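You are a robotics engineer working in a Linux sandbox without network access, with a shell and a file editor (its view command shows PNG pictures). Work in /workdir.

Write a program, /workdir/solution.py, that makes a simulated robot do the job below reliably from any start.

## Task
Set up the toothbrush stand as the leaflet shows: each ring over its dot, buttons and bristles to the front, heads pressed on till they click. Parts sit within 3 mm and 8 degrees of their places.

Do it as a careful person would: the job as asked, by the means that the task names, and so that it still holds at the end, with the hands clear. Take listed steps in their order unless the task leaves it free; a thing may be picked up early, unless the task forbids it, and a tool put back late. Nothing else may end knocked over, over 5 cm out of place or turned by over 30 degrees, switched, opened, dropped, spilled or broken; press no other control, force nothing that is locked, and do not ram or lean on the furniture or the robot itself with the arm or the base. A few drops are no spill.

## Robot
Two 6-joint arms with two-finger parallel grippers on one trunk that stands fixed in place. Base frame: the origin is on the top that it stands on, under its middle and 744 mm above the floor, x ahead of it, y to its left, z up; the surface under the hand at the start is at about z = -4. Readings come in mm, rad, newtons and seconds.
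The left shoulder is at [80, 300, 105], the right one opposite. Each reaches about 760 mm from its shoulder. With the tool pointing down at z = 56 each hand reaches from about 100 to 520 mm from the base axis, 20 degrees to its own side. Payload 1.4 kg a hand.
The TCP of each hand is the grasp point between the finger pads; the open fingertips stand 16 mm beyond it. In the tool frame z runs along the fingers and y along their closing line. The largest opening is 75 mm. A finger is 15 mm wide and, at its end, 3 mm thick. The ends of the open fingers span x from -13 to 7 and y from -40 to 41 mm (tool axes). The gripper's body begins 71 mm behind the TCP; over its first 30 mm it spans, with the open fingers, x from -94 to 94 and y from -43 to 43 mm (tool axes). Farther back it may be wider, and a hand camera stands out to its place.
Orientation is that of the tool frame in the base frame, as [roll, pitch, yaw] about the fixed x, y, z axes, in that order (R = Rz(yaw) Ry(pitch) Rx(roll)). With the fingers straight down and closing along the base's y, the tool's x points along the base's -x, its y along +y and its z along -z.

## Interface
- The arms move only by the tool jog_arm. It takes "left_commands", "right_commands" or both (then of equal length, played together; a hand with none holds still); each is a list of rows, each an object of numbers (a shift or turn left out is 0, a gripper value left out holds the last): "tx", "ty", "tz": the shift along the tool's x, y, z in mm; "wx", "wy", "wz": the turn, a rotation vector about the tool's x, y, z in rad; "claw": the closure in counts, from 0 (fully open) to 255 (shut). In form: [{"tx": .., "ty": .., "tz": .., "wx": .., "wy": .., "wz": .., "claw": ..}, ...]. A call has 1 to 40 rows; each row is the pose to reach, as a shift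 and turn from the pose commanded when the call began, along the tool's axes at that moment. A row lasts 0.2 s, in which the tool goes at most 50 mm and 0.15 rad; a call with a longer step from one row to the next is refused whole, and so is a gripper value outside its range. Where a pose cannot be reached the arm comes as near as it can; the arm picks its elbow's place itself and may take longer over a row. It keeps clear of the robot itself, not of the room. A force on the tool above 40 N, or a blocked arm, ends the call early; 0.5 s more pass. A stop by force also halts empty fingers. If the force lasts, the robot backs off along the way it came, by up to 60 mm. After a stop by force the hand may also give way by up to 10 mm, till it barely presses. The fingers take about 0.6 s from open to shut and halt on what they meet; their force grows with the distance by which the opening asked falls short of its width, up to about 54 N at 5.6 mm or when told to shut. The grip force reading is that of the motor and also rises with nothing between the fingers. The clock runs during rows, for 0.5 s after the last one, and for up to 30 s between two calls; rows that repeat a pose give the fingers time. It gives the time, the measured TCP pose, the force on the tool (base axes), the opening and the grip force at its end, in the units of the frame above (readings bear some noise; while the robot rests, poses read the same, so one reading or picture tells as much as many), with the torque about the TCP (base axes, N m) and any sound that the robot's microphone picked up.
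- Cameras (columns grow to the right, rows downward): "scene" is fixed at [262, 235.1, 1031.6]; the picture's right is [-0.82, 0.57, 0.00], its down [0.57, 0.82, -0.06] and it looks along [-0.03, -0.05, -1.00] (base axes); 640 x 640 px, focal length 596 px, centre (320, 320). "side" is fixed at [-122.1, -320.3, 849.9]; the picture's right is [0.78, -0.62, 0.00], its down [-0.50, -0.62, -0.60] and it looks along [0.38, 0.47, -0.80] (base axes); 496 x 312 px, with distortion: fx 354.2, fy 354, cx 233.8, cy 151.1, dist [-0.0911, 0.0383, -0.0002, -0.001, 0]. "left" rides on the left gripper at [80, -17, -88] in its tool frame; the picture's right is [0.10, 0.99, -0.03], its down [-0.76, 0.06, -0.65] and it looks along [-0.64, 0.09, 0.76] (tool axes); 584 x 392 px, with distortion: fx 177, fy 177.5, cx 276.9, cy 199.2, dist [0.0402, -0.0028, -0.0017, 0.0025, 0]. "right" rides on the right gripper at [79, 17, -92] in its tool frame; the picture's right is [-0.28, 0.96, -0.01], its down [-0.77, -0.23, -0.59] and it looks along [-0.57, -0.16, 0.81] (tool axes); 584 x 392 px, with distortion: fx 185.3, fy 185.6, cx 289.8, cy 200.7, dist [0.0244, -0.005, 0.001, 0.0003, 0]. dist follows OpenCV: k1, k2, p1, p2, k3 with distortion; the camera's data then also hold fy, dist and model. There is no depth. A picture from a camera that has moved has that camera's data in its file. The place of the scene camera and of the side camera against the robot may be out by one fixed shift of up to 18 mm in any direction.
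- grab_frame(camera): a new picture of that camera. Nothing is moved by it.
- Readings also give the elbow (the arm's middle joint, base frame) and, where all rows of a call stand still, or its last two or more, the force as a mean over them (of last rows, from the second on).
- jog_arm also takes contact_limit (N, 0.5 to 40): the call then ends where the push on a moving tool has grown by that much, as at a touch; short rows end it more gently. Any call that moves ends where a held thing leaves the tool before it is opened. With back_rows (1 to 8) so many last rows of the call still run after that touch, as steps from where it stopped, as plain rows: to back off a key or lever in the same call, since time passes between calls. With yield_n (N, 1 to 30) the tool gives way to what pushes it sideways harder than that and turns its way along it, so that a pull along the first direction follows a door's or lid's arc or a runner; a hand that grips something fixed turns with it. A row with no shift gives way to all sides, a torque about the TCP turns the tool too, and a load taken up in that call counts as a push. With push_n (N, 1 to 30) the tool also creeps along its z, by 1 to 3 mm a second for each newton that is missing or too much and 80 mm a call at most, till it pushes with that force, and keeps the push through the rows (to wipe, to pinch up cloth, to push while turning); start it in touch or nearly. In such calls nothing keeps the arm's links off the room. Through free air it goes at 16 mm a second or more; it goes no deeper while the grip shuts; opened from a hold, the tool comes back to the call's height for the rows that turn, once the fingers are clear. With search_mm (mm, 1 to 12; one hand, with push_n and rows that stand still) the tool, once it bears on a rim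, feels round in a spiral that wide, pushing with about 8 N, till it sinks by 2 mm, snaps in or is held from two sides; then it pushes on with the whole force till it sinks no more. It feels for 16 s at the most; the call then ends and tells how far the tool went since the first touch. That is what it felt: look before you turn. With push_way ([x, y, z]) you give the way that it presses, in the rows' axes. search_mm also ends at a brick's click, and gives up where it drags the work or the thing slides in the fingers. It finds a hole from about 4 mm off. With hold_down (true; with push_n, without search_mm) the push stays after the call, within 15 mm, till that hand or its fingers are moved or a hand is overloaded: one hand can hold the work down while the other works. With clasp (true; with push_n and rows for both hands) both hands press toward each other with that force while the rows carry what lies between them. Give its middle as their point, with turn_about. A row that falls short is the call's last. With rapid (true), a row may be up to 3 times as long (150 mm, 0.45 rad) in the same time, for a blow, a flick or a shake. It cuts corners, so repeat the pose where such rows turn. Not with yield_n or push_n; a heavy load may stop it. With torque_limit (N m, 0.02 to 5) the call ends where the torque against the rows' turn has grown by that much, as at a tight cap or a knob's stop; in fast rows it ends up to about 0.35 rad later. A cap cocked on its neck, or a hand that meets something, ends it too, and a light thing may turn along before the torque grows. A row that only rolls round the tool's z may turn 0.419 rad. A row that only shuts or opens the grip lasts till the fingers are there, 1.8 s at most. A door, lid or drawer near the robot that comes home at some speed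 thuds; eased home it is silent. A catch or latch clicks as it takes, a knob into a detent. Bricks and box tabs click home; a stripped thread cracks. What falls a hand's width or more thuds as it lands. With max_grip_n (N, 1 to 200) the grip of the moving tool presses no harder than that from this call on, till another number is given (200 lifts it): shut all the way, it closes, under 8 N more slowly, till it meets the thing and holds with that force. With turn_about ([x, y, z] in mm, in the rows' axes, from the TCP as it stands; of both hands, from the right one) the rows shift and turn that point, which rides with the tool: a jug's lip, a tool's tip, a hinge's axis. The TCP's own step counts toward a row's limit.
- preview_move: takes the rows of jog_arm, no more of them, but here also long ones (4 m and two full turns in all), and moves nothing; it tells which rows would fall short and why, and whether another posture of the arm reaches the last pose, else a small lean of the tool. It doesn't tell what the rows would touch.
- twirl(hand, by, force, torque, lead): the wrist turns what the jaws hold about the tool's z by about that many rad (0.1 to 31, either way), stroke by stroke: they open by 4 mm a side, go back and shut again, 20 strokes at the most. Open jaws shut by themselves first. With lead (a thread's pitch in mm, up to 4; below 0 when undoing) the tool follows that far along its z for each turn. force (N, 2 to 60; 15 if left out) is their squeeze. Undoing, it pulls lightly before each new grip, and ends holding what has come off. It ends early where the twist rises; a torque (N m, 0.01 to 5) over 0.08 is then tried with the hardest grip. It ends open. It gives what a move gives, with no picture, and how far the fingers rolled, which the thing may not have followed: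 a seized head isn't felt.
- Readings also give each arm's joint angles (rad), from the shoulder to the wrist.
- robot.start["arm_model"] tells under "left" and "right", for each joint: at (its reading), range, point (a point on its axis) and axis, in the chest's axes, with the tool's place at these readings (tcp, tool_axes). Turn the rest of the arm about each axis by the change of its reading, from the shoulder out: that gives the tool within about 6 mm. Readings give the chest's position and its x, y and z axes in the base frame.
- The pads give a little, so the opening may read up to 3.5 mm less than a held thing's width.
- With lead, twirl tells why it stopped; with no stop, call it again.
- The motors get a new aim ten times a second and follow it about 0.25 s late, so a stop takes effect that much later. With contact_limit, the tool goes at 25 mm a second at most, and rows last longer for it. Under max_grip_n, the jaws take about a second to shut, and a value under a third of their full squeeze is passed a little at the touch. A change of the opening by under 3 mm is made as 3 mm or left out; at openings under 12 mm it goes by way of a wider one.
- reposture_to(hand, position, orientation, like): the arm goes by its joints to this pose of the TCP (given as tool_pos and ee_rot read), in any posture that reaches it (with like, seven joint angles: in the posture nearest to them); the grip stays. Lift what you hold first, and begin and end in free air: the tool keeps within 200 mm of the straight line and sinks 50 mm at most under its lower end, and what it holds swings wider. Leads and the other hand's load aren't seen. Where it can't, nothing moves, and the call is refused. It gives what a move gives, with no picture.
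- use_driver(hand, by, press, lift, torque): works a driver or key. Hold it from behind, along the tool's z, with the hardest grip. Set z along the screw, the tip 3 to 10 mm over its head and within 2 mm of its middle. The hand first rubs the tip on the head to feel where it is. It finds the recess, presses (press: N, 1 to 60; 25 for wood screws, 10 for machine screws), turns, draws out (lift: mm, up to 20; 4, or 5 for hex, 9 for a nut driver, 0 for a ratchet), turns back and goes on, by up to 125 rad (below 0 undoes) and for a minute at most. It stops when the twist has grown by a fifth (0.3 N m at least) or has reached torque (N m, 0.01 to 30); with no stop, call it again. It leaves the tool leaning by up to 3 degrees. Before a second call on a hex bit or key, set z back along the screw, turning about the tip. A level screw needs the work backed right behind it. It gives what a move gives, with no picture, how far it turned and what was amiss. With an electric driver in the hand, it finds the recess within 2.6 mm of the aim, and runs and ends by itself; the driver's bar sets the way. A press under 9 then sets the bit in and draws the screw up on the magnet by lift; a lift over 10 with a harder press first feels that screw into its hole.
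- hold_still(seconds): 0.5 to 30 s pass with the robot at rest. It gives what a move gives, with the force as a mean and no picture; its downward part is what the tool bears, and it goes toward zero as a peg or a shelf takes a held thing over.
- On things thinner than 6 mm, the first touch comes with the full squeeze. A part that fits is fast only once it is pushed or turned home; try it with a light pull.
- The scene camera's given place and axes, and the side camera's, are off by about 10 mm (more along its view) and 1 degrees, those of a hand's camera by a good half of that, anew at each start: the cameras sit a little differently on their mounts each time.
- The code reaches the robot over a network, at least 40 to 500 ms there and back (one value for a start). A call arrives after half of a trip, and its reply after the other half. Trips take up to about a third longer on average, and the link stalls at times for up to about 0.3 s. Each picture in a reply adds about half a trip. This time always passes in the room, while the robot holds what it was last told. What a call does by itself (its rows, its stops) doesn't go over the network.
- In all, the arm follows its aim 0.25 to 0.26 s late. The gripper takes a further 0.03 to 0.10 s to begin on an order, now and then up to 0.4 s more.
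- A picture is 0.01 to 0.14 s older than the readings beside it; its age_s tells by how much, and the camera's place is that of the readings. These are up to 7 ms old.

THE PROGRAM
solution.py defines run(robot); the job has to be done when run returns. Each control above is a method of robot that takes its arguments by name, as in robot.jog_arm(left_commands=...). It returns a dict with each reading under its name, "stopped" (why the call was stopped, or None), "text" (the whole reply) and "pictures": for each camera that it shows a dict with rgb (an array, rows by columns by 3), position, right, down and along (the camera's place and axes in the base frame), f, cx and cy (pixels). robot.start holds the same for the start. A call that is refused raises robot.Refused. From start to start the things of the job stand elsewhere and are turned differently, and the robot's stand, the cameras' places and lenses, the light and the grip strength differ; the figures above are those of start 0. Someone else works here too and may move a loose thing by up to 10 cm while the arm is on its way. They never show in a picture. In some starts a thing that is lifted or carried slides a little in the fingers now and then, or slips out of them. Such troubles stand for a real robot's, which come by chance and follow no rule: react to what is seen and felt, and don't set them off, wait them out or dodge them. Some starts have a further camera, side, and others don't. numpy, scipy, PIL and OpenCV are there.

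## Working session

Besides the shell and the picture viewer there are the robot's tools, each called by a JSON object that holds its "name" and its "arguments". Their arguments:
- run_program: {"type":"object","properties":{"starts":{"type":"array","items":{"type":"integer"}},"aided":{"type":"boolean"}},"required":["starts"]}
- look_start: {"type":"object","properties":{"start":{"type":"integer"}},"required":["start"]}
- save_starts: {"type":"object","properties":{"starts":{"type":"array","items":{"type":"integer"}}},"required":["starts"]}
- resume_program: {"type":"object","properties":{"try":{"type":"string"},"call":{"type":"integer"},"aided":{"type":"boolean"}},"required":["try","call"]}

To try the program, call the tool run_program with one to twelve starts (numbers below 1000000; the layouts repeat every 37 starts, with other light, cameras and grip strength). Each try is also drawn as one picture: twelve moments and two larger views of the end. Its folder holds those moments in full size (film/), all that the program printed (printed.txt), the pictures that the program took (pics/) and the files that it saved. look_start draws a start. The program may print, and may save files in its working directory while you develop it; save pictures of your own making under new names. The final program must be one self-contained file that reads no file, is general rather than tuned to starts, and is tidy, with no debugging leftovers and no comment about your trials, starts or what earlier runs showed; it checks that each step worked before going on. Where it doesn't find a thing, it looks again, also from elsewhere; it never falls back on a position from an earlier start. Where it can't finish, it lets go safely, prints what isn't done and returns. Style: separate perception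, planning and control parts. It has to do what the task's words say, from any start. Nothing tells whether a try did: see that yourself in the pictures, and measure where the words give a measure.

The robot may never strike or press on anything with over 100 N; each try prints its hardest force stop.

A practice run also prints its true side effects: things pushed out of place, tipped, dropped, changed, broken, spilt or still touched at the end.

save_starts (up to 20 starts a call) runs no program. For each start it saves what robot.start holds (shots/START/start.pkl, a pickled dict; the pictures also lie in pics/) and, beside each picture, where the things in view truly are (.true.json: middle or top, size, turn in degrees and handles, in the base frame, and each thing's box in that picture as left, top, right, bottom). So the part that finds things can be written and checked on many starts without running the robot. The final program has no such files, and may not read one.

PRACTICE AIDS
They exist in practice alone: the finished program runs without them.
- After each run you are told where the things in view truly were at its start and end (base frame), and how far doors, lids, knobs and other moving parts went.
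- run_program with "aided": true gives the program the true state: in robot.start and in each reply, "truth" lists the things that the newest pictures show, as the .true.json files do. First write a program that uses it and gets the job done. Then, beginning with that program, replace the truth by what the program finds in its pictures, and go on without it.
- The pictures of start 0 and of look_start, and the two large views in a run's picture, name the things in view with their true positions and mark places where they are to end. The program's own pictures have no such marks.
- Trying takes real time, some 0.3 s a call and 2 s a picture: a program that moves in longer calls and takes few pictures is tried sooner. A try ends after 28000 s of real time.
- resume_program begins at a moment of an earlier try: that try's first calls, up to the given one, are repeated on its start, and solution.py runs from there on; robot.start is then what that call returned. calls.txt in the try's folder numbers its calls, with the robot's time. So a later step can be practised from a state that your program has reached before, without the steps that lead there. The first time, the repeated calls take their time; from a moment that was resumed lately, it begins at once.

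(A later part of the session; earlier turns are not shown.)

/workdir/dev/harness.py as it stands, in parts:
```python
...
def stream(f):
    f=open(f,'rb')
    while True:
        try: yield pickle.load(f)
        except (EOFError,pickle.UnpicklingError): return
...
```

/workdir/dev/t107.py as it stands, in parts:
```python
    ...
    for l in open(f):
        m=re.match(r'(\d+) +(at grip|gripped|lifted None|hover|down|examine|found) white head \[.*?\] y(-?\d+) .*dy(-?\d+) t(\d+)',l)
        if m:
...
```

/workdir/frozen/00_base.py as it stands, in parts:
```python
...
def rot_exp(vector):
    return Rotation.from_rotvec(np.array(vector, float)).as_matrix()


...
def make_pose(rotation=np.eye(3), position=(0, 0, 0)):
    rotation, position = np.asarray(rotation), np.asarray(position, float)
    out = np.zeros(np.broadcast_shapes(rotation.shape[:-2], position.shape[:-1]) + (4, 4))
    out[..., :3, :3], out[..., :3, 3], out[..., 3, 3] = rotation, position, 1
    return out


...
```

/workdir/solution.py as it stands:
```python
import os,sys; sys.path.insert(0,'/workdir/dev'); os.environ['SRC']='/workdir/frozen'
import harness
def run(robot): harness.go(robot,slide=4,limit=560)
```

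```bash
cd /workdir && python dev/build.py go; for r in 045_start70 045_start75; do echo == $r; awk '$1+0>=312' runs/$r/log.txt | grep -av "watch\|examine\|press\|lower [1-9]\|stand\|seen\|ring\|handle" | sed 's/white head//' | cut -c1-130 | head -64; done
```

```text
unused []
undefined []
lines 2999 long []
== 045_start70
314 at grip  [ 256 -426   44] y-177 t0 s0.89 {d[0.3 0.8 3.3] dy-0 t0} 0.60 [-0.3  0.3  0.8]
315 gripped 12.40 13.99 [0.  1.  2.7]
316 lifted None  [ 255 -425   67] y-177 t0 s0.89 {d[0.9 0.1 3.5] dy-1 t1} 12.40
316 INJECTED slide 22
318 in hand  [309 -73 231] y-178 t8 s0.70 {d[-1.8 -0.6  2.1] dy-5 t2} 0.76 0.86 0.30 True True
318 PRINT  (left): the white head has slid in the fingers
322 in hand  [ 133 -563   76] y15 t4 s0.68 {d[-4.8  0.   0.6] dy-5 t9} 0.81 0.87 0.31 False False
324 in hand  [ 137 -562   51] y15 t8 s0.50 {d[-2.9  0.6  2.5] dy-5 t9} 0.68 0.80 0.31 False True
327    lower -0.50 [-0.12  0.58  2.14] [-0.7 -0.4  4.1]
341    found  [ 140 -559   36] y19 t0 s0.67 {d[-5.2  0.6  3.4] dy-1 t0}
341 plan  (left) right 1.45 True
348 at grip  [ 140 -559   36] y19 t0 s0.89 {d[-5.2  0.6  3.2] dy-1 t0} 0.92 [ 0.  -0.1  0.2]
349 gripped 12.60 13.99 [-0.5  0.7  2.1]
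350 lifted None  [ 140 -559   60] y20 t0 s0.89 {d[-3.1  0.3  3.7] dy-0 t1} 12.60
350 INJECTED slide 36
353 in hand  [311 -71 210] y-178 t6 s0.85 {d[ 0.2 -3.3  4.5] dy-1 t2} 0.65 0.86 0.48 True True
353 PRINT  (left): the white head has slid in the fingers
357 in hand  [ 141 -560   79] y-0 t3 s0.57 {d[-3.   2.6  4.2] dy-1 t7} 0.90 0.88 0.48 False False
359 in hand  [ 140 -561   49] y0 t5 s0.62 {d[-3.4  2.9  4.5] dy-2 t7} 0.83 0.88 0.46 False True
363    lower -0.50 [ 0.96 -1.48  3.18] [-0.8  1.   4.7]
377    found  [ 139 -562   37] y1 t0 s0.75 {d[-3.6  1.5  4. ] dy-1 t0}
377 plan  (left) right 1.75 True
384 at grip  [ 140 -561   37] y1 t0 s0.89 {d[-3.1  1.5  4. ] dy-1 t0} 0.57 [-0.5 -0.8  0.8]
385 gripped 12.60 13.99 [-0.2  0.   1.6]
386 lifted None  [ 139 -559   61] y2 t1 s0.89 {d[-2.5  1.8  3.6] dy1 t0} 12.60
386 INJECTED slide 22
389 in hand  [315 -68 220] y-180 t20 s0.64 {d[-0.1 -0.1 -5.2] dy0 t3} 0.76 0.85 0.40 True True
389 PRINT  (left): the white head has slid in the fingers
392 in hand  [159 -58  82] y-159 t20 s0.88 {d[ 2.6  4.7 -2.1] dy-1 t21} 0.85 0.82 0.33 False False
394 in hand  [159 -59  54] y-159 t20 s0.91 {d[ 3.3  4.2 -2.3] dy-0 t20} 0.87 0.85 0.33 False False
399    lower -0.50 [0.66 1.35 2.04] [-0.6  0.2  1.2]
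413    found  [162 -46  37] y-17 t0 s0.15 {d[ -2.9 -13.5  31.5] dy96 t90}
417    found  [156 -60  36] y160 t0 s0.14 {d[ -9.  -27.   30.9] dy-87 t90}
417 PRINT  (left): the white head is not where it should be
423 search [156. -64.  12.]
423    guess  [165 -33   9] y156 t89 s0.71 {d[-0.1 -0.1  4.4] dy-91 t90}
427    found  [166 -32   8] y156 t87 s0.67 {d[0.8 1.3 3.4] dy-91 t90}
431    found  [ 342 -405   44] y-162 t0 s0.86 {d[0.5 1.  2.6] dy0 t0}
431 plan  (middle) right 3.03 True
443 at grip  [ 343 -405   44] y-162 t0 s0.90 {d[0.5 0.9 2.9] dy0 t0} 0.67 [-1.2  0.5  0.5]
444 gripped 12.40 13.99 [-1.4  1.1  0.4]
445 lifted None  [ 343 -404   66] y-161 t0 s0.90 {d[0.7 1.9 2.3] dy-0 t0} 12.40
445 INJECTED slide 36
447 in hand  [ 313 -130  206] y-178 t3 s0.85 {d[2.9 2.6 0.6] dy11 t1} 0.62 0.89 0.60 True True
447 PRINT  (middle): the white head has slid in the fingers
452 in hand  [ 140 -558   84] y-0 t1 s0.68 {d[-5.2 -0.9  1. ] dy15 t2} 0.90 0.89 0.60 False False
454 in hand  [ 139 -558   53] y-0 t3 s0.55 {d[-5.3 -0.6  3.7] dy15 t2} 0.86 0.87 0.59 False False
457    lower -0.50 [-0.06  1.14  0.98] [ 0.  -0.3  0.8]
471    found  [ 139 -557   36] y-13 t0 s0.68 {d[-4.1  1.2  3. ] dy2 t0}
471 plan  (middle) right 2.63 True
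479 at grip  [ 139 -557   36] y-13 t0 s0.90 {d[-3.8  0.5  2.6] dy2 t0} 1.17 [0.4 0.6 1.4]
480 gripped 12.20 13.99 [-0.1  0.7  1.2]
481 lifted None  [ 140 -555   60] y-13 t0 s0.90 {d[-3.   2.7  3.1] dy2 t0} 12.20
484 in hand  [ 313 -124  250] y-178 t1 s0.00 {d[0.9 0.4 2.2] dy2 t1} 0.79 0.79 0.11 False False
486 in hand  [ 312 -124  221] y-178 t0 s0.00 {d[0.4 1.8 3.7] dy2 t0} 0.74 0.78 0.10 False False
486 hover  [ 313 -124  219] y-178 t0 s0.90 {d[1.3 1.5 1.9] dy2 t0} 12.20
486    target 0.91 0.99 [ 0.54  0.78 -0.81] 0.96
491    lower -0.50 [ 0.41 -0.52  0.39] [1.2 1.8 2. ]
492 down  [ 314 -125  194] y-178 t0 s0.90 {d[1.3 0.1 1.8] dy2 t1}
499 HEARD snap None
510    found  [ 314 -126  184] y-180 t0 s0.71 {d[1.  0.2 1.2] dy0 t1}
510 verify  (middle) [-0.24  0.6  -1.12] -1.80
514    found  [ 416 -426   44] y160 t0 s0.78 {d[ 0.4 -0.9  2.5] dy-0 t0}
514 plan  (right) right 6.43 False
== 045_start75
313    target 0.96 0.82 [ 0.98 -0.78 -0.17] 0.11
321    lower -0.50 [-0.17 -0.11  1.08] [-0.5 -0.8  0.8]
343 gripped 19.60 20.05 [-0.8 -0.2  6.9]
347    target 0.93 0.94 [ 1.37 -0.25 -1.01] 1.71
355    lower -0.50 [ 0.32 -0.67  0.77] [1.3 0.2 1.2]
367    found  [ 278 -102   39] y152 t0 s0.83 {d[ 1.1 -1.7  0.1] dy2 t0}
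367 plan  (left) left 2.79 True
379 at grip  [ 278 -101   39] y152 t0 s0.76 {d[ 1.3 -1.4  0.4] dy2 t0} 2.66 [-0.6  1.2  0.1]
380 gripped 12.40 14.55 [-0.8  2.1  0.9]
381 lifted None  [ 279 -100   59] y153 t1 s0.76 {d[ 2.  -1.8  0.8] dy3 t1} 12.40
381 INJECTED slide 22
383 in hand  [249 249 232] y-165 t2 s0.82 {d[-0.7  1.   2.3] dy9 t2} 0.61 0.84 0.30 True True
383 PRINT  (left): the white head has slid in the fingers
386 in hand  [365 325  86] y128 t1 s0.84 {d[-1.6  1.   3.1] dy10 t1} 0.86 0.86 0.29 False False
388 in hand  [366 325  58] y128 t1 s0.89 {d[-2.4  1.   2.6] dy10 t1} 0.86 0.86 0.29 False False
392    lower -0.50 [ 0.75 -0.28  3.06] [0.6 0.4 5.5]
410    found  [367 323  40] y117 t0 s0.82 {d[ 0.1 -1.1  0.5] dy-1 t0}
410 plan  (left) left 2.30 True
416 at grip  [367 323  40] y117 t0 s0.76 {d[-0.3 -0.6  0.9] dy-1 t0} 0.90 [ 1.4 -0.3  0.9]
417 gripped 12.80 14.55 [-0.2  1.1  2.6]
418 lifted None  [368 323  64] y117 t0 s0.76 {d[-0.4 -1.9  0.9] dy-0 t1} 12.80
418 INJECTED slide 36
419 PRINT  (left): the white head has slipped out
426    found  [249 246 205] y110 t0 s0.23 {d[ -87.  -136.7  194.4] dy-12 t88}
430    found  [247 236  58] y136 t0 s0.44 {d[ -88.5 -147.    46.5] dy14 t88}
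430 PRINT  (left): the white head is not where it should be
436 search [249. 246.  32.]
436    guess  [332 384  13] y-146 t89 s0.80 {d[-3.9  1.   2. ] dy92 t88}
440    found  [334 384  13] y-121 t88 s0.74 {d[-2.   1.3  1.9] dy117 t88}
444    found  [366 -78  39] y172 t0 s0.70 {d[ 1.6 -1.2  0.3] dy1 t0}
448    found  [366 -77  39] y172 t0 s0.69 {d[ 1.7 -0.2 -0.4] dy1 t0}
448 plan  (left) left 3.45 True
455 PRINT  (left): the fingers do not get to the white head
461    found  [375 -69  40] y50 t0 s0.11 {d[-56.8  -5.4  -0.5] dy-160 t5}
467    found  [365 -79  40] y174 t0 s0.00 {d[-23.6  44.4  33.4] dy-152 t97}
467 PRINT  (left): the white head is not where it should be
472 search [366. -77.  15.]
472    guess  [ 389 -124    8] y70 t97 s0.75 {d[ 0.3 -1.5  1. ] dy104 t97}
476    found  [ 388 -124    9] y71 t98 s0.80 {d[-1.2 -1.   2.4] dy105 t97}
480    found  [431 -63  40] y-150 t0 s0.81 {d[ 2.  -0.3  0.9] dy1 t0}
480 plan  (middle) right 4.96 True
491 at grip  [431 -63  40] y-150 t0 s0.82 {d[1.7 0.  1. ] dy1 t0} 1.19 [-1.  -0.7  0.1]
492 gripped 12.80 14.55 [ 0.3 -0.9  1.9]
493 lifted None  [431 -63  62] y-151 t1 s0.82 {d[ 1.4 -0.1  0.9] dy0 t1} 12.80
493 INJECTED slide 22
495 in hand  [255 194 234] y-166 t17 s0.85 {d[-3.9 -3.5 -0.1] dy-8 t2} 0.62 0.83 0.32 True True
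495 PRINT  (middle): the white head has slid in the fingers
499 in hand  [268 -55  83] y111 t19 s0.86 {d[ 2.2 -3.3  0.4] dy-9 t17} 0.85 0.89 0.43 False False
501 in hand  [268 -52  53] y111 t15 s0.97 {d[ 1.9 -3.3  0.4] dy-9 t17} 0.85 0.89 0.42 False False
507    lower -0.50 [2.7  2.88 3.93] [0.2 0.  3.2]
524    found  [260 -49  40] y-117 t0 s0.00 {d[-35.9  13.   29.4] dy86 t92}
528    found  [271 -52  40] y92 t0 s0.13 {d[-25.4  10.1  29.5] dy-65 t92}
528 PRINT  (middle): the white head is not where it should be
533 search [259. -49.  15.]
533    guess  [296 -64  12] y66 t91 s0.80 {d[-0.2 -1.5  0.6] dy-91 t92}
537    found  [296 -64  12] y67 t88 s0.75 {d[-0.1 -1.9  0.9] dy-90 t92}
541    found  [296 -63  12] y66 t91 s0.83 {d[-0.4 -1.5  0.5] dy-91 t92}
541 plan  (middle) right 10.95 False
551 at grip  [296 -64  12] y66 t91 s0.80 {d[-0.3 -1.6  0.6] dy-91 t92} 1.09 [-0.5  0.2  1. ]
552 gripped 12.40 14.32 [-1.4 -0.7  0.8]
553 lifted None  [295 -66  31] y65 t91 s0.80 {d[-0.3 -3.5 -0.9] dy-93 t92} 12.40
556 in hand  [258 -52  56] y-120 t91 s0.83 {d[-0.7 -0.6 -1.5] dy-91 t91} 0.86 0.86 0.40 False False
```

```bash
cd /workdir/dev && sed -n 418,426p ../runs/045_start75/calls.txt; cat > u24.py <<'EOF'
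from harness import *
S=stream('/workdir/runs/045_start75/calls.pkl'); next(S); C=None
P=lambda p,o:make_pose(Rotation.from_euler('xyz',o).as_matrix(),p)
for n,(name,k,r) in enumerate(S,1):
    if name=='reposture_to' and k['hand']=='left': C=P(k['position'],k['orientation'])
    if name=='jog_arm' and 'left_commands' in k and C is not None:
        x=k['left_commands'][-1]; C=C@make_pose(rot_exp([x['wx'],x['wy'],x['wz']]),[x['tx'],x['ty'],x['tz']])
        if 412<=n<=456: print(n,(np.array(r['left_tool_pos'])-C[:3,3]).round(),end='; ')
EOF
python u24.py
```

```text
418 789.4 s jog_arm
419 791.4 s jog_arm
420 793.3 s jog_arm
421 798.7 s jog_arm
422 799.9 s jog_arm
423 801.4 s jog_arm
424 805.2 s jog_arm
425 811.0 s jog_arm
426 811.1 s grab_frame
412 [-6. -1. -3.]; 414 [ 3. -0.  6.]; 415 [2. 2. 6.]; 417 [2. 2. 6.]; 418 [-3. -1. -9.]; 419 [  5.  -2. -48.]; 420 [  5.  -2. -48.]; 421 [  9.  -7. -46.]; 422 [ 12.  -3. -46.]; 423 [  4.   2. -48.]; 425 [  0.  -4. -50.]; 427 [  5.  -3. -47.]; 429 [ -2.  -2. -46.]; 431 [ -2.  -2. -46.]; 432 [ -1.  -0. -58.]; 433 [ -1.   0. -52.]; 435 [  2.  -0. -47.]; 437 [ -0.  -0. -48.]; 439 [  7.   1. -48.]; 441 [  1.   3. -50.]; 443 [ -7.   4. -52.]; 445 [  1.   1. -44.]; 447 [ -1.   1. -48.]; 449 [ -1.   1. -48.]; 450 [ -7.   7. -38.]; 452 [ -7.  44. -13.]; 453 [ -6.  52. -13.]; 454 [-5. 53. -7.]; 455 [-6. 54. -8.]; 456 [-6. 54. -8.]; 
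```

```bash
cd /workdir && python dev/build.py go && cp solution.py dev/solution_046.py && rm -rf runs/04[1-5]_*/pics runs/04[1-5]_*/calls.pkl
```

```text
unused []
undefined []
lines 2999 long []
```

{"name": "run_program", "arguments": {"starts": [81,82,83,85,86,87,88,89,90,92]}}

```text
start 81: the program ran to its end; ended at 1732 s after 688 calls; force stops 0; side effects: none; picture: runs/046_start81/film.png
truly, at the start (base frame, mm): toothbrush handle middle [159.0, 451.0, 82.0], turned 153.0 degrees; pink ring middle [237.0, 386.0, 10.0], turned -162.0 degrees; brush cover middle [221.0, -205.0, 20.0], turned -95.0 degrees; toothbrush handle middle [233.0, 458.0, 82.0], turned 140.0 degrees; teal ring middle [316.0, 392.0, 10.0], turned -164.0 degrees; brush cover middle [343.0, -240.0, 11.0], turned 70.0 degrees; toothbrush handle middle [306.0, 465.0, 82.0], turned -35.0 degrees; yellow ring middle [192.0, 361.0, 10.0], turned -140.0 degrees; brush cover middle [422.0, -100.0, 20.0], turned -170.0 degrees; mint rinsing cup middle [396.0, 163.0, 44.0], turned -154.0 degrees; mint rinsing cup middle [349.0, 21.0, 44.0], turned -9.0 degrees; brush head middle [230.0, -152.0, 42.0], turned -140.0 degrees; brush head middle [285.0, -146.0, 42.0], turned 2.0 degrees; brush head middle [375.0, -138.0, 42.0], turned -115.0 degrees; blue pyjama shorts middle [329.0, -397.0, 30.0], its own corners (two of the hem, then the upper outer ends) [[323.0, -445.0, -2.0], [440.0, -429.0, -2.0], [444.0, -319.0, 1.0], [293.0, -307.0, 0.0]], the middle of its top edge [403.0, -369.0, -2.0], 19% lying open; toothbrush leaflet middle [560.0, 236.0, 137.0], turned -85.0 degrees
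truly, at the end (base frame, mm): toothbrush handle middle [239.0, 201.0, 100.0], turned -84.0 degrees; pink ring middle [239.0, 201.0, 152.0], turned -135.0 degrees; brush cover middle [248.0, 91.0, 218.0], turned -98.0 degrees; toothbrush handle middle [249.0, 91.0, 100.0], turned -84.0 degrees; teal ring middle [244.0, 146.0, 152.0], turned -158.0 degrees; brush cover middle [242.0, 147.0, 218.0], turned -149.0 degrees; toothbrush handle middle [244.0, 146.0, 100.0], turned -85.0 degrees; yellow ring middle [249.0, 91.0, 152.0], turned -135.0 degrees; brush cover middle [236.0, 201.0, 218.0], turned 172.0 degrees; mint rinsing cup middle [220.0, 269.0, 62.0], turned -171.0 degrees; mint rinsing cup middle [245.0, 22.0, 62.0], turned 171.0 degrees; brush head middle [242.0, 146.0, 192.0], turned -82.0 degrees; brush head middle [248.0, 91.0, 192.0], turned -84.0 degrees; brush head middle [237.0, 201.0, 192.0], turned -85.0 degrees; blue pyjama shorts middle [329.0, -397.0, 30.0], its own corners (two of the hem, then the upper outer ends) [[323.0, -445.0, -2.0], [440.0, -429.0, -2.0], [444.0, -319.0, 1.0], [293.0, -307.0, 0.0]], the middle of its top edge [403.0, -369.0, -2.0], 19% lying open; green coupling middle [133.0, 642.0, 14.0], turned -39.0 degrees
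white head (left): the blue cover seems to have been moved
mint cup (right): the left arm was stopped: stopped in row 18 (left hand): the held thing left the tool; the commanded pose is now the measured one
The toothbrush stand is set up.

start 82: the program ran to its end; ended at 1409 s after 612 calls; force stops 0; side effects: none; picture: runs/046_start82/film.png
truly, at the start (base frame, mm): toothbrush handle middle [254.0, 168.0, 78.0], turned 86.0 degrees; pink ring middle [234.0, 110.0, 7.0], turned 131.0 degrees; brush cover middle [147.0, -477.0, 16.0], turned -13.0 degrees; toothbrush handle middle [327.0, 158.0, 78.0], turned 33.0 degrees; teal ring middle [373.0, 79.0, 7.0], turned 94.0 degrees; brush cover middle [253.0, -401.0, 16.0], turned 4.0 degrees; toothbrush handle middle [400.0, 149.0, 78.0], turned 55.0 degrees; yellow ring middle [312.0, 77.0, 7.0], turned -124.0 degrees; brush cover middle [368.0, -397.0, 16.0], turned 154.0 degrees; mint rinsing cup middle [390.0, -190.0, 41.0], turned -130.0 degrees; mint rinsing cup middle [354.0, -312.0, 41.0], turned -165.0 degrees; brush head middle [194.0, -439.0, 39.0], turned -27.0 degrees; brush head middle [246.0, -435.0, 39.0], turned -93.0 degrees; brush head middle [333.0, -466.0, 39.0], turned -139.0 degrees; pink coupling middle [398.0, 335.0, 11.0], turned -82.0 degrees; orange coupling middle [298.0, 301.0, 11.0], turned -141.0 degrees
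truly, at the end (base frame, mm): toothbrush handle middle [269.0, -146.0, 96.0], turned -98.0 degrees; pink ring middle [277.0, -92.0, 147.0], turned 101.0 degrees; brush cover middle [268.0, -146.0, 213.0], turned 136.0 degrees; toothbrush handle middle [262.0, -201.0, 96.0], turned -97.0 degrees; teal ring middle [270.0, -146.0, 147.0], turned 76.0 degrees; brush cover middle [275.0, -92.0, 213.0], turned 119.0 degrees; toothbrush handle middle [277.0, -92.0, 96.0], turned -95.0 degrees; yellow ring middle [263.0, -201.0, 147.0], turned -156.0 degrees; brush cover middle [260.0, -200.0, 213.0], turned 109.0 degrees; mint rinsing cup middle [242.0, -269.0, 58.0], turned 132.0 degrees; mint rinsing cup middle [273.0, -23.0, 58.0], turned -105.0 degrees; brush head middle [268.0, -146.0, 188.0], turned -95.0 degrees; brush head middle [261.0, -200.0, 188.0], turned -97.0 degrees; brush head middle [276.0, -92.0, 188.0], turned -96.0 degrees; green coupling middle [247.0, 362.0, 11.0], turned -59.0 degrees; blue pyjama shorts middle [232.0, -695.0, 26.0], its own corners (two of the hem, then the upper outer ends) [[216.0, -741.0, -5.0], [334.0, -751.0, -5.0], [361.0, -644.0, -2.0], [216.0, -600.0, -3.0]], the middle of its top edge [311.0, -684.0, -5.0], 19% lying open
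The toothbrush stand is set up.

start 83: the program ran to its end; ended at 1559 s after 605 calls; force stops 0; side effects: none; picture: runs/046_start83/film.png
truly, at the start (base frame, mm): toothbrush handle middle [231.0, 392.0, 75.0], turned 135.0 degrees; pink ring middle [219.0, 328.0, 6.0], turned -173.0 degrees; brush cover middle [337.0, -142.0, 15.0], turned -16.0 degrees; toothbrush handle middle [301.0, 391.0, 75.0], turned 64.0 degrees; teal ring middle [350.0, 321.0, 6.0], turned -59.0 degrees; brush cover middle [194.0, -26.0, 15.0], turned -176.0 degrees; toothbrush handle middle [372.0, 390.0, 75.0], turned -167.0 degrees; yellow ring middle [277.0, 302.0, 6.0], turned -100.0 degrees; brush cover middle [419.0, -105.0, 15.0], turned -37.0 degrees; mint rinsing cup middle [440.0, 189.0, 39.0], turned 158.0 degrees; mint rinsing cup middle [444.0, 21.0, 39.0], turned -101.0 degrees; brush head middle [211.0, -226.0, 37.0], turned -112.0 degrees; brush head middle [287.0, -191.0, 37.0], turned -39.0 degrees; brush head middle [340.0, -186.0, 37.0], turned -106.0 degrees; blue pyjama shorts middle [296.0, -456.0, 26.0], its own corners (two of the hem, then the upper outer ends) [[285.0, -503.0, -5.0], [403.0, -500.0, -5.0], [419.0, -391.0, -2.0], [270.0, -363.0, -4.0]], the middle of its top edge [373.0, -436.0, -5.0], 19% lying open; toothbrush work board middle [428.0, 91.0, 4.0], turned -91.0 degrees
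truly, at the end (base frame, mm): toothbrush handle middle [279.0, 94.0, 92.0], turned -91.0 degrees; pink ring middle [280.0, 147.0, 141.0], turned -129.0 degrees; brush cover middle [278.0, 94.0, 205.0], turned 81.0 degrees; toothbrush handle middle [278.0, 41.0, 92.0], turned -90.0 degrees; teal ring middle [279.0, 94.0, 141.0], turned -164.0 degrees; brush cover middle [277.0, 147.0, 205.0], turned 130.0 degrees; toothbrush handle middle [279.0, 147.0, 92.0], turned -91.0 degrees; yellow ring middle [278.0, 42.0, 141.0], turned -64.0 degrees; brush cover middle [277.0, 41.0, 205.0], turned 45.0 degrees; mint rinsing cup middle [267.0, -25.0, 56.0], turned -151.0 degrees; mint rinsing cup middle [269.0, 212.0, 56.0], turned -139.0 degrees; brush head middle [278.0, 147.0, 181.0], turned -90.0 degrees; brush head middle [278.0, 94.0, 181.0], turned -91.0 degrees; brush head middle [277.0, 41.0, 181.0], turned -91.0 degrees; blue pyjama shorts middle [296.0, -456.0, 26.0], its own corners (two of the hem, then the upper outer ends) [[285.0, -503.0, -5.0], [403.0, -500.0, -5.0], [419.0, -391.0, -2.0], [270.0, -363.0, -4.0]], the middle of its top edge [373.0, -436.0, -5.0], 19% lying open; green coupling middle [202.0, 573.0, 10.0], turned -101.0 degrees
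white head (middle): the white head has slid in the fingers
The toothbrush stand is set up.

start 85: the program ran to its end; ended at 1491 s after 736 calls; force stops 0; side effects: none; picture: runs/046_start85/film.png
truly, at the start (base frame, mm): toothbrush handle middle [204.0, 387.0, 80.0], turned -156.0 degrees; pink ring middle [259.0, 306.0, 9.0], turned -1.0 degrees; brush cover middle [32.0, -129.0, 10.0], turned 166.0 degrees; toothbrush handle middle [276.0, 389.0, 80.0], turned 38.0 degrees; teal ring middle [177.0, 297.0, 9.0], turned -76.0 degrees; brush cover middle [149.0, -276.0, 10.0], turned -110.0 degrees; toothbrush handle middle [349.0, 390.0, 80.0], turned -151.0 degrees; yellow ring middle [346.0, 311.0, 9.0], turned 104.0 degrees; brush cover middle [431.0, -76.0, 19.0], turned 168.0 degrees; mint rinsing cup middle [401.0, 171.0, 43.0], turned 166.0 degrees; mint rinsing cup middle [391.0, -160.0, 43.0], turned -110.0 degrees; brush head middle [188.0, -236.0, 41.0], turned -99.0 degrees; brush head middle [298.0, -207.0, 41.0], turned -151.0 degrees; brush head middle [346.0, -215.0, 41.0], turned -73.0 degrees; blue pyjama shorts middle [304.0, -464.0, 29.0], its own corners (two of the hem, then the upper outer ends) [[295.0, -512.0, -2.0], [413.0, -504.0, -2.0], [425.0, -395.0, 1.0], [275.0, -372.0, -1.0]], the middle of its top edge [381.0, -442.0, -2.0], 19% lying open; toothbrush leaflet middle [579.0, 148.0, 133.0], turned -89.0 degrees
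truly, at the end (base frame, mm): toothbrush handle middle [265.0, 83.0, 97.0], turned -90.0 degrees; pink ring middle [263.0, 138.0, 148.0], turned 45.0 degrees; brush cover middle [262.0, 138.0, 213.0], turned 77.0 degrees; toothbrush handle middle [265.0, 30.0, 97.0], turned -89.0 degrees; teal ring middle [265.0, 84.0, 148.0], turned 60.0 degrees; brush cover middle [263.0, 29.0, 213.0], turned -131.0 degrees; toothbrush handle middle [263.0, 138.0, 97.0], turned -88.0 degrees; yellow ring middle [265.0, 29.0, 148.0], turned -15.0 degrees; brush cover middle [263.0, 84.0, 213.0], turned -86.0 degrees; mint rinsing cup middle [250.0, 206.0, 60.0], turned -29.0 degrees; mint rinsing cup middle [256.0, -39.0, 60.0], turned -41.0 degrees; brush head middle [263.0, 83.0, 188.0], turned -89.0 degrees; brush head middle [262.0, 138.0, 188.0], turned -90.0 degrees; brush head middle [264.0, 30.0, 188.0], turned -90.0 degrees; blue pyjama shorts middle [304.0, -464.0, 28.0], its own corners (two of the hem, then the upper outer ends) [[295.0, -512.0, -2.0], [413.0, -504.0, -2.0], [424.0, -395.0, 1.0], [275.0, -372.0, -1.0]], the middle of its top edge [381.0, -442.0, -2.0], 18% lying open; green coupling middle [174.0, 591.0, 13.0], turned -110.0 degrees
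The toothbrush stand is set up.

start 86: the program ran to its end; ended at 1675 s after 860 calls; force stops 0; side effects: none; picture: runs/046_start86/film.png
truly, at the start (base frame, mm): toothbrush handle middle [145.0, 451.0, 76.0], turned 14.0 degrees; pink ring middle [166.0, 359.0, 8.0], turned -128.0 degrees; brush cover middle [306.0, -55.0, 17.0], turned 107.0 degrees; toothbrush handle middle [214.0, 464.0, 76.0], turned -145.0 degrees; teal ring middle [307.0, 374.0, 8.0], turned -166.0 degrees; brush cover middle [74.0, -40.0, 8.0], turned -57.0 degrees; toothbrush handle middle [284.0, 476.0, 76.0], turned -111.0 degrees; yellow ring middle [220.0, 381.0, 8.0], turned -133.0 degrees; brush cover middle [413.0, -27.0, 17.0], turned 161.0 degrees; mint rinsing cup middle [331.0, 189.0, 41.0], turned 104.0 degrees; mint rinsing cup middle [341.0, 114.0, 41.0], turned 171.0 degrees; brush head middle [255.0, -107.0, 38.0], turned -82.0 degrees; brush head middle [314.0, -133.0, 38.0], turned -77.0 degrees; brush head middle [398.0, -86.0, 38.0], turned -79.0 degrees; pink coupling middle [203.0, 682.0, 12.0], turned -86.0 degrees; orange coupling middle [178.0, 585.0, 12.0], turned -28.0 degrees
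truly, at the end (base frame, mm): toothbrush handle middle [258.0, 117.0, 93.0], turned -81.0 degrees; pink ring middle [240.0, 220.0, 142.0], turned -89.0 degrees; brush cover middle [239.0, 221.0, 206.0], turned 118.0 degrees; toothbrush handle middle [240.0, 221.0, 93.0], turned -83.0 degrees; teal ring middle [249.0, 169.0, 142.0], turned -156.0 degrees; brush cover middle [257.0, 117.0, 205.0], turned 124.0 degrees; toothbrush handle middle [249.0, 169.0, 93.0], turned -79.0 degrees; yellow ring middle [258.0, 117.0, 142.0], turned 116.0 degrees; brush cover middle [248.0, 168.0, 206.0], turned 157.0 degrees; mint rinsing cup middle [217.0, 284.0, 57.0], turned 84.0 degrees; mint rinsing cup middle [259.0, 52.0, 57.0], turned 83.0 degrees; brush head middle [239.0, 221.0, 181.0], turned -79.0 degrees; brush head middle [248.0, 168.0, 182.0], turned -79.0 degrees; brush head middle [257.0, 117.0, 181.0], turned -82.0 degrees; blue pyjama shorts middle [369.0, -367.0, 28.0], its own corners (two of the hem, then the upper outer ends) [[368.0, -416.0, -3.0], [483.0, -390.0, -3.0], [478.0, -280.0, 0.0], [326.0, -280.0, -2.0]], the middle of its top edge [441.0, -333.0, -3.0], 19% lying open; orange coupling middle [178.0, 585.0, 12.0], turned -28.0 degrees
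white handle (middle): the white handle seems to have been moved
white handle (left): the white handle seems to have been moved
white head (middle): the white head is on its shaft, but has not clicked
The toothbrush stand is set up.

start 87: the program ran to its end; ended at 1601 s after 616 calls; force stops 0; side effects: none; picture: runs/046_start87/film.png
truly, at the start (base frame, mm): toothbrush handle middle [218.0, -30.0, 72.0], turned 36.0 degrees; pink ring middle [258.0, -124.0, 3.0], turned 161.0 degrees; brush cover middle [31.0, -455.0, 3.0], turned 65.0 degrees; toothbrush handle middle [289.0, -39.0, 72.0], turned 37.0 degrees; teal ring middle [357.0, -148.0, 3.0], turned -153.0 degrees; brush cover middle [75.0, -692.0, 3.0], turned 101.0 degrees; toothbrush handle middle [360.0, -47.0, 72.0], turned 38.0 degrees; yellow ring middle [200.0, -111.0, 3.0], turned 73.0 degrees; brush cover middle [351.0, -588.0, 12.0], turned -53.0 degrees; mint rinsing cup middle [379.0, -354.0, 36.0], turned -99.0 degrees; mint rinsing cup middle [300.0, -532.0, 36.0], turned 129.0 degrees; brush head middle [147.0, -643.0, 34.0], turned -96.0 degrees; brush head middle [204.0, -654.0, 34.0], turned -44.0 degrees; brush head middle [280.0, -666.0, 34.0], turned -120.0 degrees; dosing pump middle [484.0, 376.0, 54.0], turned -97.0 degrees; toothbrush work board middle [387.0, -353.0, 1.0], turned -97.0 degrees
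truly, at the end (base frame, mm): toothbrush handle middle [231.0, -388.0, 89.0], turned -95.0 degrees; pink ring middle [244.0, -282.0, 139.0], turned 176.0 degrees; brush cover middle [229.0, -387.0, 203.0], turned -137.0 degrees; toothbrush handle middle [237.0, -335.0, 89.0], turned -96.0 degrees; teal ring middle [237.0, -335.0, 139.0], turned 170.0 degrees; brush cover middle [242.0, -283.0, 203.0], turned 174.0 degrees; toothbrush handle middle [243.0, -282.0, 89.0], turned -95.0 degrees; yellow ring middle [231.0, -387.0, 139.0], turned 66.0 degrees; brush cover middle [236.0, -335.0, 203.0], turned -112.0 degrees; mint rinsing cup middle [241.0, -215.0, 53.0], turned 7.0 degrees; mint rinsing cup middle [213.0, -452.0, 53.0], turned 33.0 degrees; brush head middle [235.0, -335.0, 179.0], turned -96.0 degrees; brush head middle [229.0, -387.0, 179.0], turned -96.0 degrees; brush head middle [242.0, -282.0, 179.0], turned -96.0 degrees; toothbrush stand middle [226.0, -334.0, 18.0], turned -97.0 degrees; blue coupling middle [296.0, 256.0, 7.0], turned -95.0 degrees
yellow ring (right): the yellow ring seems to have been moved
The toothbrush stand is set up.

start 88: the program ran to its end; ended at 1421 s after 603 calls; force stops 0; side effects: none; picture: runs/046_start88/film.png
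truly, at the start (base frame, mm): toothbrush handle middle [194.0, 475.0, 82.0], turned 152.0 degrees; pink ring middle [203.0, 375.0, 10.0], turned 89.0 degrees; brush cover middle [329.0, -76.0, 19.0], turned 87.0 degrees; toothbrush handle middle [268.0, 475.0, 82.0], turned -125.0 degrees; teal ring middle [274.0, 402.0, 10.0], turned -133.0 degrees; brush cover middle [197.0, -234.0, 10.0], turned -159.0 degrees; toothbrush handle middle [342.0, 476.0, 82.0], turned 23.0 degrees; yellow ring middle [329.0, 408.0, 10.0], turned 30.0 degrees; brush cover middle [444.0, -75.0, 19.0], turned -155.0 degrees; mint rinsing cup middle [387.0, 414.0, 44.0], turned -116.0 degrees; mint rinsing cup middle [394.0, 42.0, 44.0], turned -50.0 degrees; brush head middle [205.0, -132.0, 42.0], turned -156.0 degrees; brush head middle [275.0, -134.0, 42.0], turned -99.0 degrees; brush head middle [337.0, -164.0, 42.0], turned -128.0 degrees; blue pyjama shorts middle [289.0, -385.0, 29.0], its own corners (two of the hem, then the upper outer ends) [[279.0, -433.0, -2.0], [397.0, -426.0, -2.0], [410.0, -317.0, 1.0], [261.0, -292.0, 0.0]], the middle of its top edge [366.0, -363.0, -2.0], 19% lying open; toothbrush work board middle [408.0, 165.0, 8.0], turned -90.0 degrees
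truly, at the end (base frame, mm): toothbrush handle middle [253.0, 164.0, 99.0], turned -89.0 degrees; pink ring middle [251.0, 219.0, 151.0], turned 126.0 degrees; brush cover middle [250.0, 219.0, 218.0], turned 88.0 degrees; toothbrush handle middle [251.0, 219.0, 99.0], turned -91.0 degrees; teal ring middle [252.0, 164.0, 151.0], turned 108.0 degrees; brush cover middle [250.0, 110.0, 218.0], turned -39.0 degrees; toothbrush handle middle [252.0, 109.0, 99.0], turned -90.0 degrees; yellow ring middle [253.0, 108.0, 151.0], turned -112.0 degrees; brush cover middle [250.0, 165.0, 218.0], turned -86.0 degrees; mint rinsing cup middle [241.0, 40.0, 62.0], turned 162.0 degrees; mint rinsing cup middle [240.0, 288.0, 62.0], turned 128.0 degrees; brush head middle [251.0, 109.0, 192.0], turned -89.0 degrees; brush head middle [251.0, 164.0, 192.0], turned -91.0 degrees; brush head middle [250.0, 219.0, 192.0], turned -89.0 degrees; blue pyjama shorts middle [289.0, -385.0, 29.0], its own corners (two of the hem, then the upper outer ends) [[279.0, -433.0, -2.0], [397.0, -426.0, -2.0], [410.0, -317.0, 1.0], [261.0, -292.0, 0.0]], the middle of its top edge [366.0, -363.0, -2.0], 19% lying open; green coupling middle [170.0, 641.0, 14.0], turned -100.0 degrees
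yellow ring (right): the left arm was stopped: stopped in row 12 (left hand): the held thing left the tool; the commanded pose is now the measured one
The toothbrush stand is set up.

start 89: the program ran to its end; ended at 1401 s after 594 calls; force stops 0; side effects: none; picture: runs/046_start89/film.png
truly, at the start (base frame, mm): toothbrush handle middle [240.0, 185.0, 82.0], turned 47.0 degrees; pink ring middle [236.0, 106.0, 13.0], turned -165.0 degrees; brush cover middle [201.0, -506.0, 13.0], turned 119.0 degrees; toothbrush handle middle [311.0, 189.0, 82.0], turned 176.0 degrees; teal ring middle [295.0, 90.0, 13.0], turned 46.0 degrees; brush cover middle [413.0, -480.0, 13.0], turned 81.0 degrees; toothbrush handle middle [383.0, 193.0, 82.0], turned -112.0 degrees; yellow ring middle [360.0, 101.0, 13.0], turned 28.0 degrees; brush cover middle [421.0, -220.0, 22.0], turned -105.0 degrees; mint rinsing cup middle [450.0, -72.0, 46.0], turned -174.0 degrees; mint rinsing cup middle [458.0, -277.0, 46.0], turned -159.0 degrees; brush head middle [257.0, -433.0, 44.0], turned -115.0 degrees; brush head middle [345.0, -397.0, 44.0], turned -27.0 degrees; brush head middle [418.0, -393.0, 44.0], turned -66.0 degrees; inlet block middle [458.0, 412.0, 48.0], turned -87.0 degrees; orange coupling middle [294.0, 365.0, 17.0], turned -96.0 degrees
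truly, at the end (base frame, mm): toothbrush handle middle [312.0, -165.0, 99.0], turned -87.0 degrees; pink ring middle [307.0, -59.0, 149.0], turned 117.0 degrees; brush cover middle [305.0, -59.0, 213.0], turned 145.0 degrees; toothbrush handle middle [306.0, -59.0, 99.0], turned -87.0 degrees; teal ring middle [310.0, -112.0, 149.0], turned 3.0 degrees; brush cover middle [308.0, -111.0, 213.0], turned -179.0 degrees; toothbrush handle middle [309.0, -112.0, 99.0], turned -88.0 degrees; yellow ring middle [312.0, -164.0, 149.0], turned 1.0 degrees; brush cover middle [311.0, -165.0, 213.0], turned -12.0 degrees; mint rinsing cup middle [306.0, -232.0, 63.0], turned -163.0 degrees; mint rinsing cup middle [292.0, 7.0, 63.0], turned -96.0 degrees; brush head middle [305.0, -59.0, 188.0], turned -86.0 degrees; brush head middle [308.0, -112.0, 188.0], turned -88.0 degrees; brush head middle [311.0, -165.0, 188.0], turned -86.0 degrees; blue coupling middle [244.0, 423.0, 17.0], turned -96.0 degrees; green coupling middle [201.0, 361.0, 17.0], turned -96.0 degrees
The toothbrush stand is set up.

start 90: the program ran to its end; ended at 1386 s after 614 calls; force stops 0; side effects: none; picture: runs/046_start90/film.png
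truly, at the start (base frame, mm): toothbrush handle middle [194.0, 392.0, 83.0], turned -20.0 degrees; pink ring middle [192.0, 324.0, 13.0], turned 161.0 degrees; brush cover middle [373.0, -7.0, 22.0], turned 163.0 degrees; toothbrush handle middle [266.0, 402.0, 83.0], turned -79.0 degrees; teal ring middle [282.0, 319.0, 13.0], turned 98.0 degrees; brush cover middle [227.0, -166.0, 22.0], turned 63.0 degrees; toothbrush handle middle [339.0, 411.0, 83.0], turned 70.0 degrees; yellow ring middle [323.0, 336.0, 13.0], turned 86.0 degrees; brush cover middle [487.0, -59.0, 22.0], turned -53.0 degrees; mint rinsing cup middle [403.0, 54.0, 46.0], turned 159.0 degrees; mint rinsing cup middle [488.0, -147.0, 46.0], turned 69.0 degrees; brush head middle [286.0, -212.0, 44.0], turned -131.0 degrees; brush head middle [363.0, -196.0, 44.0], turned -92.0 degrees; brush head middle [392.0, -199.0, 44.0], turned -52.0 degrees; blue pyjama shorts middle [393.0, -445.0, 32.0], its own corners (two of the hem, then the upper outer ends) [[389.0, -493.0, 1.0], [505.0, -472.0, 1.0], [504.0, -362.0, 4.0], [353.0, -356.0, 2.0]], the middle of its top edge [466.0, -413.0, 1.0], 19% lying open; toothbrush work board middle [442.0, 116.0, 11.0], turned -82.0 degrees
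truly, at the end (base frame, mm): toothbrush handle middle [297.0, 42.0, 101.0], turned -82.0 degrees; pink ring middle [282.0, 150.0, 152.0], turned 40.0 degrees; brush cover middle [281.0, 150.0, 217.0], turned 96.0 degrees; toothbrush handle middle [282.0, 149.0, 101.0], turned -83.0 degrees; teal ring middle [289.0, 96.0, 152.0], turned -13.0 degrees; brush cover middle [288.0, 95.0, 217.0], turned 153.0 degrees; toothbrush handle middle [290.0, 96.0, 101.0], turned -83.0 degrees; yellow ring middle [297.0, 43.0, 152.0], turned 18.0 degrees; brush cover middle [295.0, 42.0, 217.0], turned 7.0 degrees; mint rinsing cup middle [261.0, 215.0, 64.0], turned 173.0 degrees; mint rinsing cup middle [295.0, -27.0, 64.0], turned 144.0 degrees; brush head middle [281.0, 149.0, 192.0], turned -85.0 degrees; brush head middle [288.0, 96.0, 192.0], turned -81.0 degrees; brush head middle [296.0, 42.0, 192.0], turned -84.0 degrees; green coupling middle [132.0, 570.0, 16.0], turned -117.0 degrees; orange coupling middle [259.0, 555.0, 16.0], turned -115.0 degrees
teal ring (middle): the teal ring seems to have been moved
The toothbrush stand is set up.

start 92: the program ran to its end; ended at 1552 s after 652 calls; force stops 0; side effects: none; picture: runs/046_start92/film.png
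truly, at the start (base frame, mm): toothbrush handle middle [310.0, 416.0, 73.0], turned 129.0 degrees; pink ring middle [280.0, 357.0, 6.0], turned -175.0 degrees; brush cover middle [274.0, -122.0, 15.0], turned -29.0 degrees; toothbrush handle middle [379.0, 404.0, 73.0], turned 32.0 degrees; teal ring middle [379.0, 300.0, 6.0], turned -116.0 degrees; brush cover middle [135.0, 6.0, 6.0], turned 4.0 degrees; toothbrush handle middle [448.0, 393.0, 73.0], turned 122.0 degrees; yellow ring middle [426.0, 328.0, 6.0], turned -33.0 degrees; brush cover middle [443.0, -127.0, 15.0], turned -78.0 degrees; mint rinsing cup middle [473.0, 93.0, 38.0], turned 12.0 degrees; mint rinsing cup middle [415.0, -74.0, 38.0], turned 103.0 degrees; brush head middle [230.0, -145.0, 36.0], turned -69.0 degrees; brush head middle [278.0, -187.0, 36.0], turned -167.0 degrees; brush head middle [358.0, -199.0, 36.0], turned -101.0 degrees; blue pyjama shorts middle [250.0, -428.0, 26.0], its own corners (two of the hem, then the upper outer ends) [[233.0, -474.0, -6.0], [350.0, -487.0, -5.0], [381.0, -382.0, -2.0], [238.0, -332.0, -4.0]], the middle of its top edge [329.0, -420.0, -5.0], 19% lying open; toothbrush stand middle [304.0, 119.0, 20.0], turned -99.0 degrees
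truly, at the end (base frame, mm): toothbrush handle middle [315.0, 117.0, 90.0], turned -99.0 degrees; pink ring middle [323.0, 169.0, 139.0], turned 86.0 degrees; brush cover middle [314.0, 117.0, 202.0], turned -31.0 degrees; toothbrush handle middle [306.0, 66.0, 90.0], turned -101.0 degrees; teal ring middle [315.0, 117.0, 139.0], turned -100.0 degrees; brush cover middle [322.0, 169.0, 202.0], turned 83.0 degrees; toothbrush handle middle [323.0, 169.0, 90.0], turned -99.0 degrees; yellow ring middle [307.0, 66.0, 139.0], turned -134.0 degrees; brush cover middle [304.0, 65.0, 202.0], turned -103.0 degrees; mint rinsing cup middle [324.0, 235.0, 55.0], turned -95.0 degrees; mint rinsing cup middle [284.0, 4.0, 55.0], turned 131.0 degrees; brush head middle [322.0, 169.0, 178.0], turned -99.0 degrees; brush head middle [305.0, 66.0, 178.0], turned -105.0 degrees; brush head middle [314.0, 117.0, 178.0], turned -99.0 degrees; blue pyjama shorts middle [250.0, -428.0, 26.0], its own corners (two of the hem, then the upper outer ends) [[233.0, -474.0, -6.0], [350.0, -487.0, -5.0], [381.0, -382.0, -2.0], [238.0, -332.0, -4.0]], the middle of its top edge [329.0, -420.0, -5.0], 19% lying open; green coupling middle [308.0, 629.0, 10.0], turned -76.0 degrees
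teal ring (middle): the teal ring seems to have been moved
white head (left): the white head has slid in the fingers
white head (left): the white head seems to have been moved
The toothbrush stand is set up.
```

```bash
cd /workdir; ls runs/046_start86 runs/046_start86/film; python - <<'EOF'
L=[l.split() for l in open('runs/046_start86/calls.txt') if l[0].isdigit()]
o=[];p=0
for l in L:
    t=float(l[1]); o.append((int(l[0]),t-p,l[3][0]+l[3][1])); p=t
s=''
for n,d,k in o:
    if n>=380:
        s+=('\n%d: '%n if n%20==0 else '')+({'gr':'G','re':'R','pr':'p'}.get(k) or '%.1f'%d)+' '
print(s)
EOF
```

```text
runs/046_start86:
calls.txt
film
film.png
pics
printed.txt
solution.py

runs/046_start86/film:
00_0s.png
01_38s.png
02_85s.png
03_163s.png
04_266s.png
05_375s.png
06_581s.png
07_803s.png
08_1001s.png
09_1177s.png
10_1458s.png
11_1675s.png

380: p p p p p p p p p p p p p p p p p p p p 
400: p p p p p p p p p p p p p p p p p p p p 
420: p 1.4 6.6 G 2.5 1.4 1.6 1.6 1.5 1.6 G 2.1 1.8 6.0 G 3.7 1.5 1.4 1.6 1.8 
440: 1.6 1.8 1.6 1.6 G 1.5 2.2 4.6 G 4.5 G 6.7 G 6.8 G 2.2 5.1 G 2.6 1.4 
460: 1.4 1.4 1.4 1.4 G 1.5 2.2 7.7 G 6.1 G 6.6 1.4 1.6 1.6 1.6 1.0 0.9 1.0 1.0 
480: 1.0 1.0 1.0 1.0 1.0 1.0 1.0 1.0 1.3 2.7 8.2 G 3.0 G 6.3 G 4.8 G 8.7 R 
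500: 1.4 4.7 G 3.4 1.6 1.4 1.4 1.4 1.3 1.4 G 1.5 2.0 4.8 G 6.2 G 5.8 1.6 1.6 
520: 1.4 1.4 1.4 1.4 1.6 1.5 1.6 1.0 1.0 1.0 1.0 1.0 1.0 1.0 1.0 1.0 1.0 1.0 1.0 1.0 
540: 1.0 1.0 0.9 1.0 1.0 1.0 1.0 1.0 1.0 1.0 1.2 1.4 2.4 6.6 G 3.3 G 7.1 R 4.4 
560: G 3.6 G 4.0 4.3 G 3.9 1.3 1.6 1.4 G 1.5 2.4 1.7 G 5.9 G 5.6 2.0 1.5 
580: 1.8 1.6 1.4 1.0 1.2 1.0 1.0 1.0 0.9 1.0 1.0 1.0 1.0 1.0 1.0 1.4 3.3 5.9 G 7.1 
600: G 5.5 G 7.2 G 7.9 R 1.3 3.7 G 2.5 1.3 1.6 G 1.6 2.2 5.5 G 5.5 G 
620: 5.0 1.6 1.4 1.4 1.4 1.4 1.4 1.8 1.6 1.6 1.0 1.0 1.0 0.9 1.0 1.0 1.0 1.0 1.0 1.0 
640: 1.0 1.0 1.4 5.5 5.8 G 5.6 G 9.0 G 3.1 G 4.9 R 1.2 10.2 1.0 G 2.3 1.6 
660: 1.4 1.4 1.6 1.4 G 2.3 2.0 7.8 G 3.0 1.6 1.4 1.3 1.6 1.6 1.6 1.6 1.2 2.2 3.8 
680: G 4.1 G 7.0 G 7.5 G 1.9 5.7 G 2.3 1.4 1.6 1.4 1.4 1.4 G 2.3 2.0 6.3 
700: G 3.3 1.6 1.3 1.7 1.5 1.5 1.3 1.8 1.6 1.6 1.6 1.4 2.3 4.5 G 4.7 G 9.4 G 
720: 6.9 G p p p p p p p p p p p p p p p p p p 
740: p p p p p p p p p p p p 7.1 R p p p p p p 
760: p p R 1.2 9.0 0.8 G 2.5 1.4 G 2.3 1.8 10.8 6.2 G 3.6 1.6 1.4 1.6 1.6 
780: 1.6 1.6 1.4 2.8 2.7 G 3.9 G 8.9 G 5.6 G 2.1 7.7 G 2.4 1.4 G 2.9 1.8 
800: 8.3 G 3.0 1.4 1.4 1.4 1.6 1.4 1.4 1.3 2.5 7.6 G 5.0 G 7.8 G 5.6 G 5.9 
820: G 4.0 G 1.8 3.7 G 2.3 1.4 1.4 1.3 1.4 1.4 G 2.3 1.8 9.9 G 3.1 1.6 1.3 
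840: 1.4 1.4 1.6 1.6 1.4 1.4 2.8 7.5 G 9.5 1.8 G 8.4 G 8.3 G 7.9 R 5.4 G 
860: 5.9 
```

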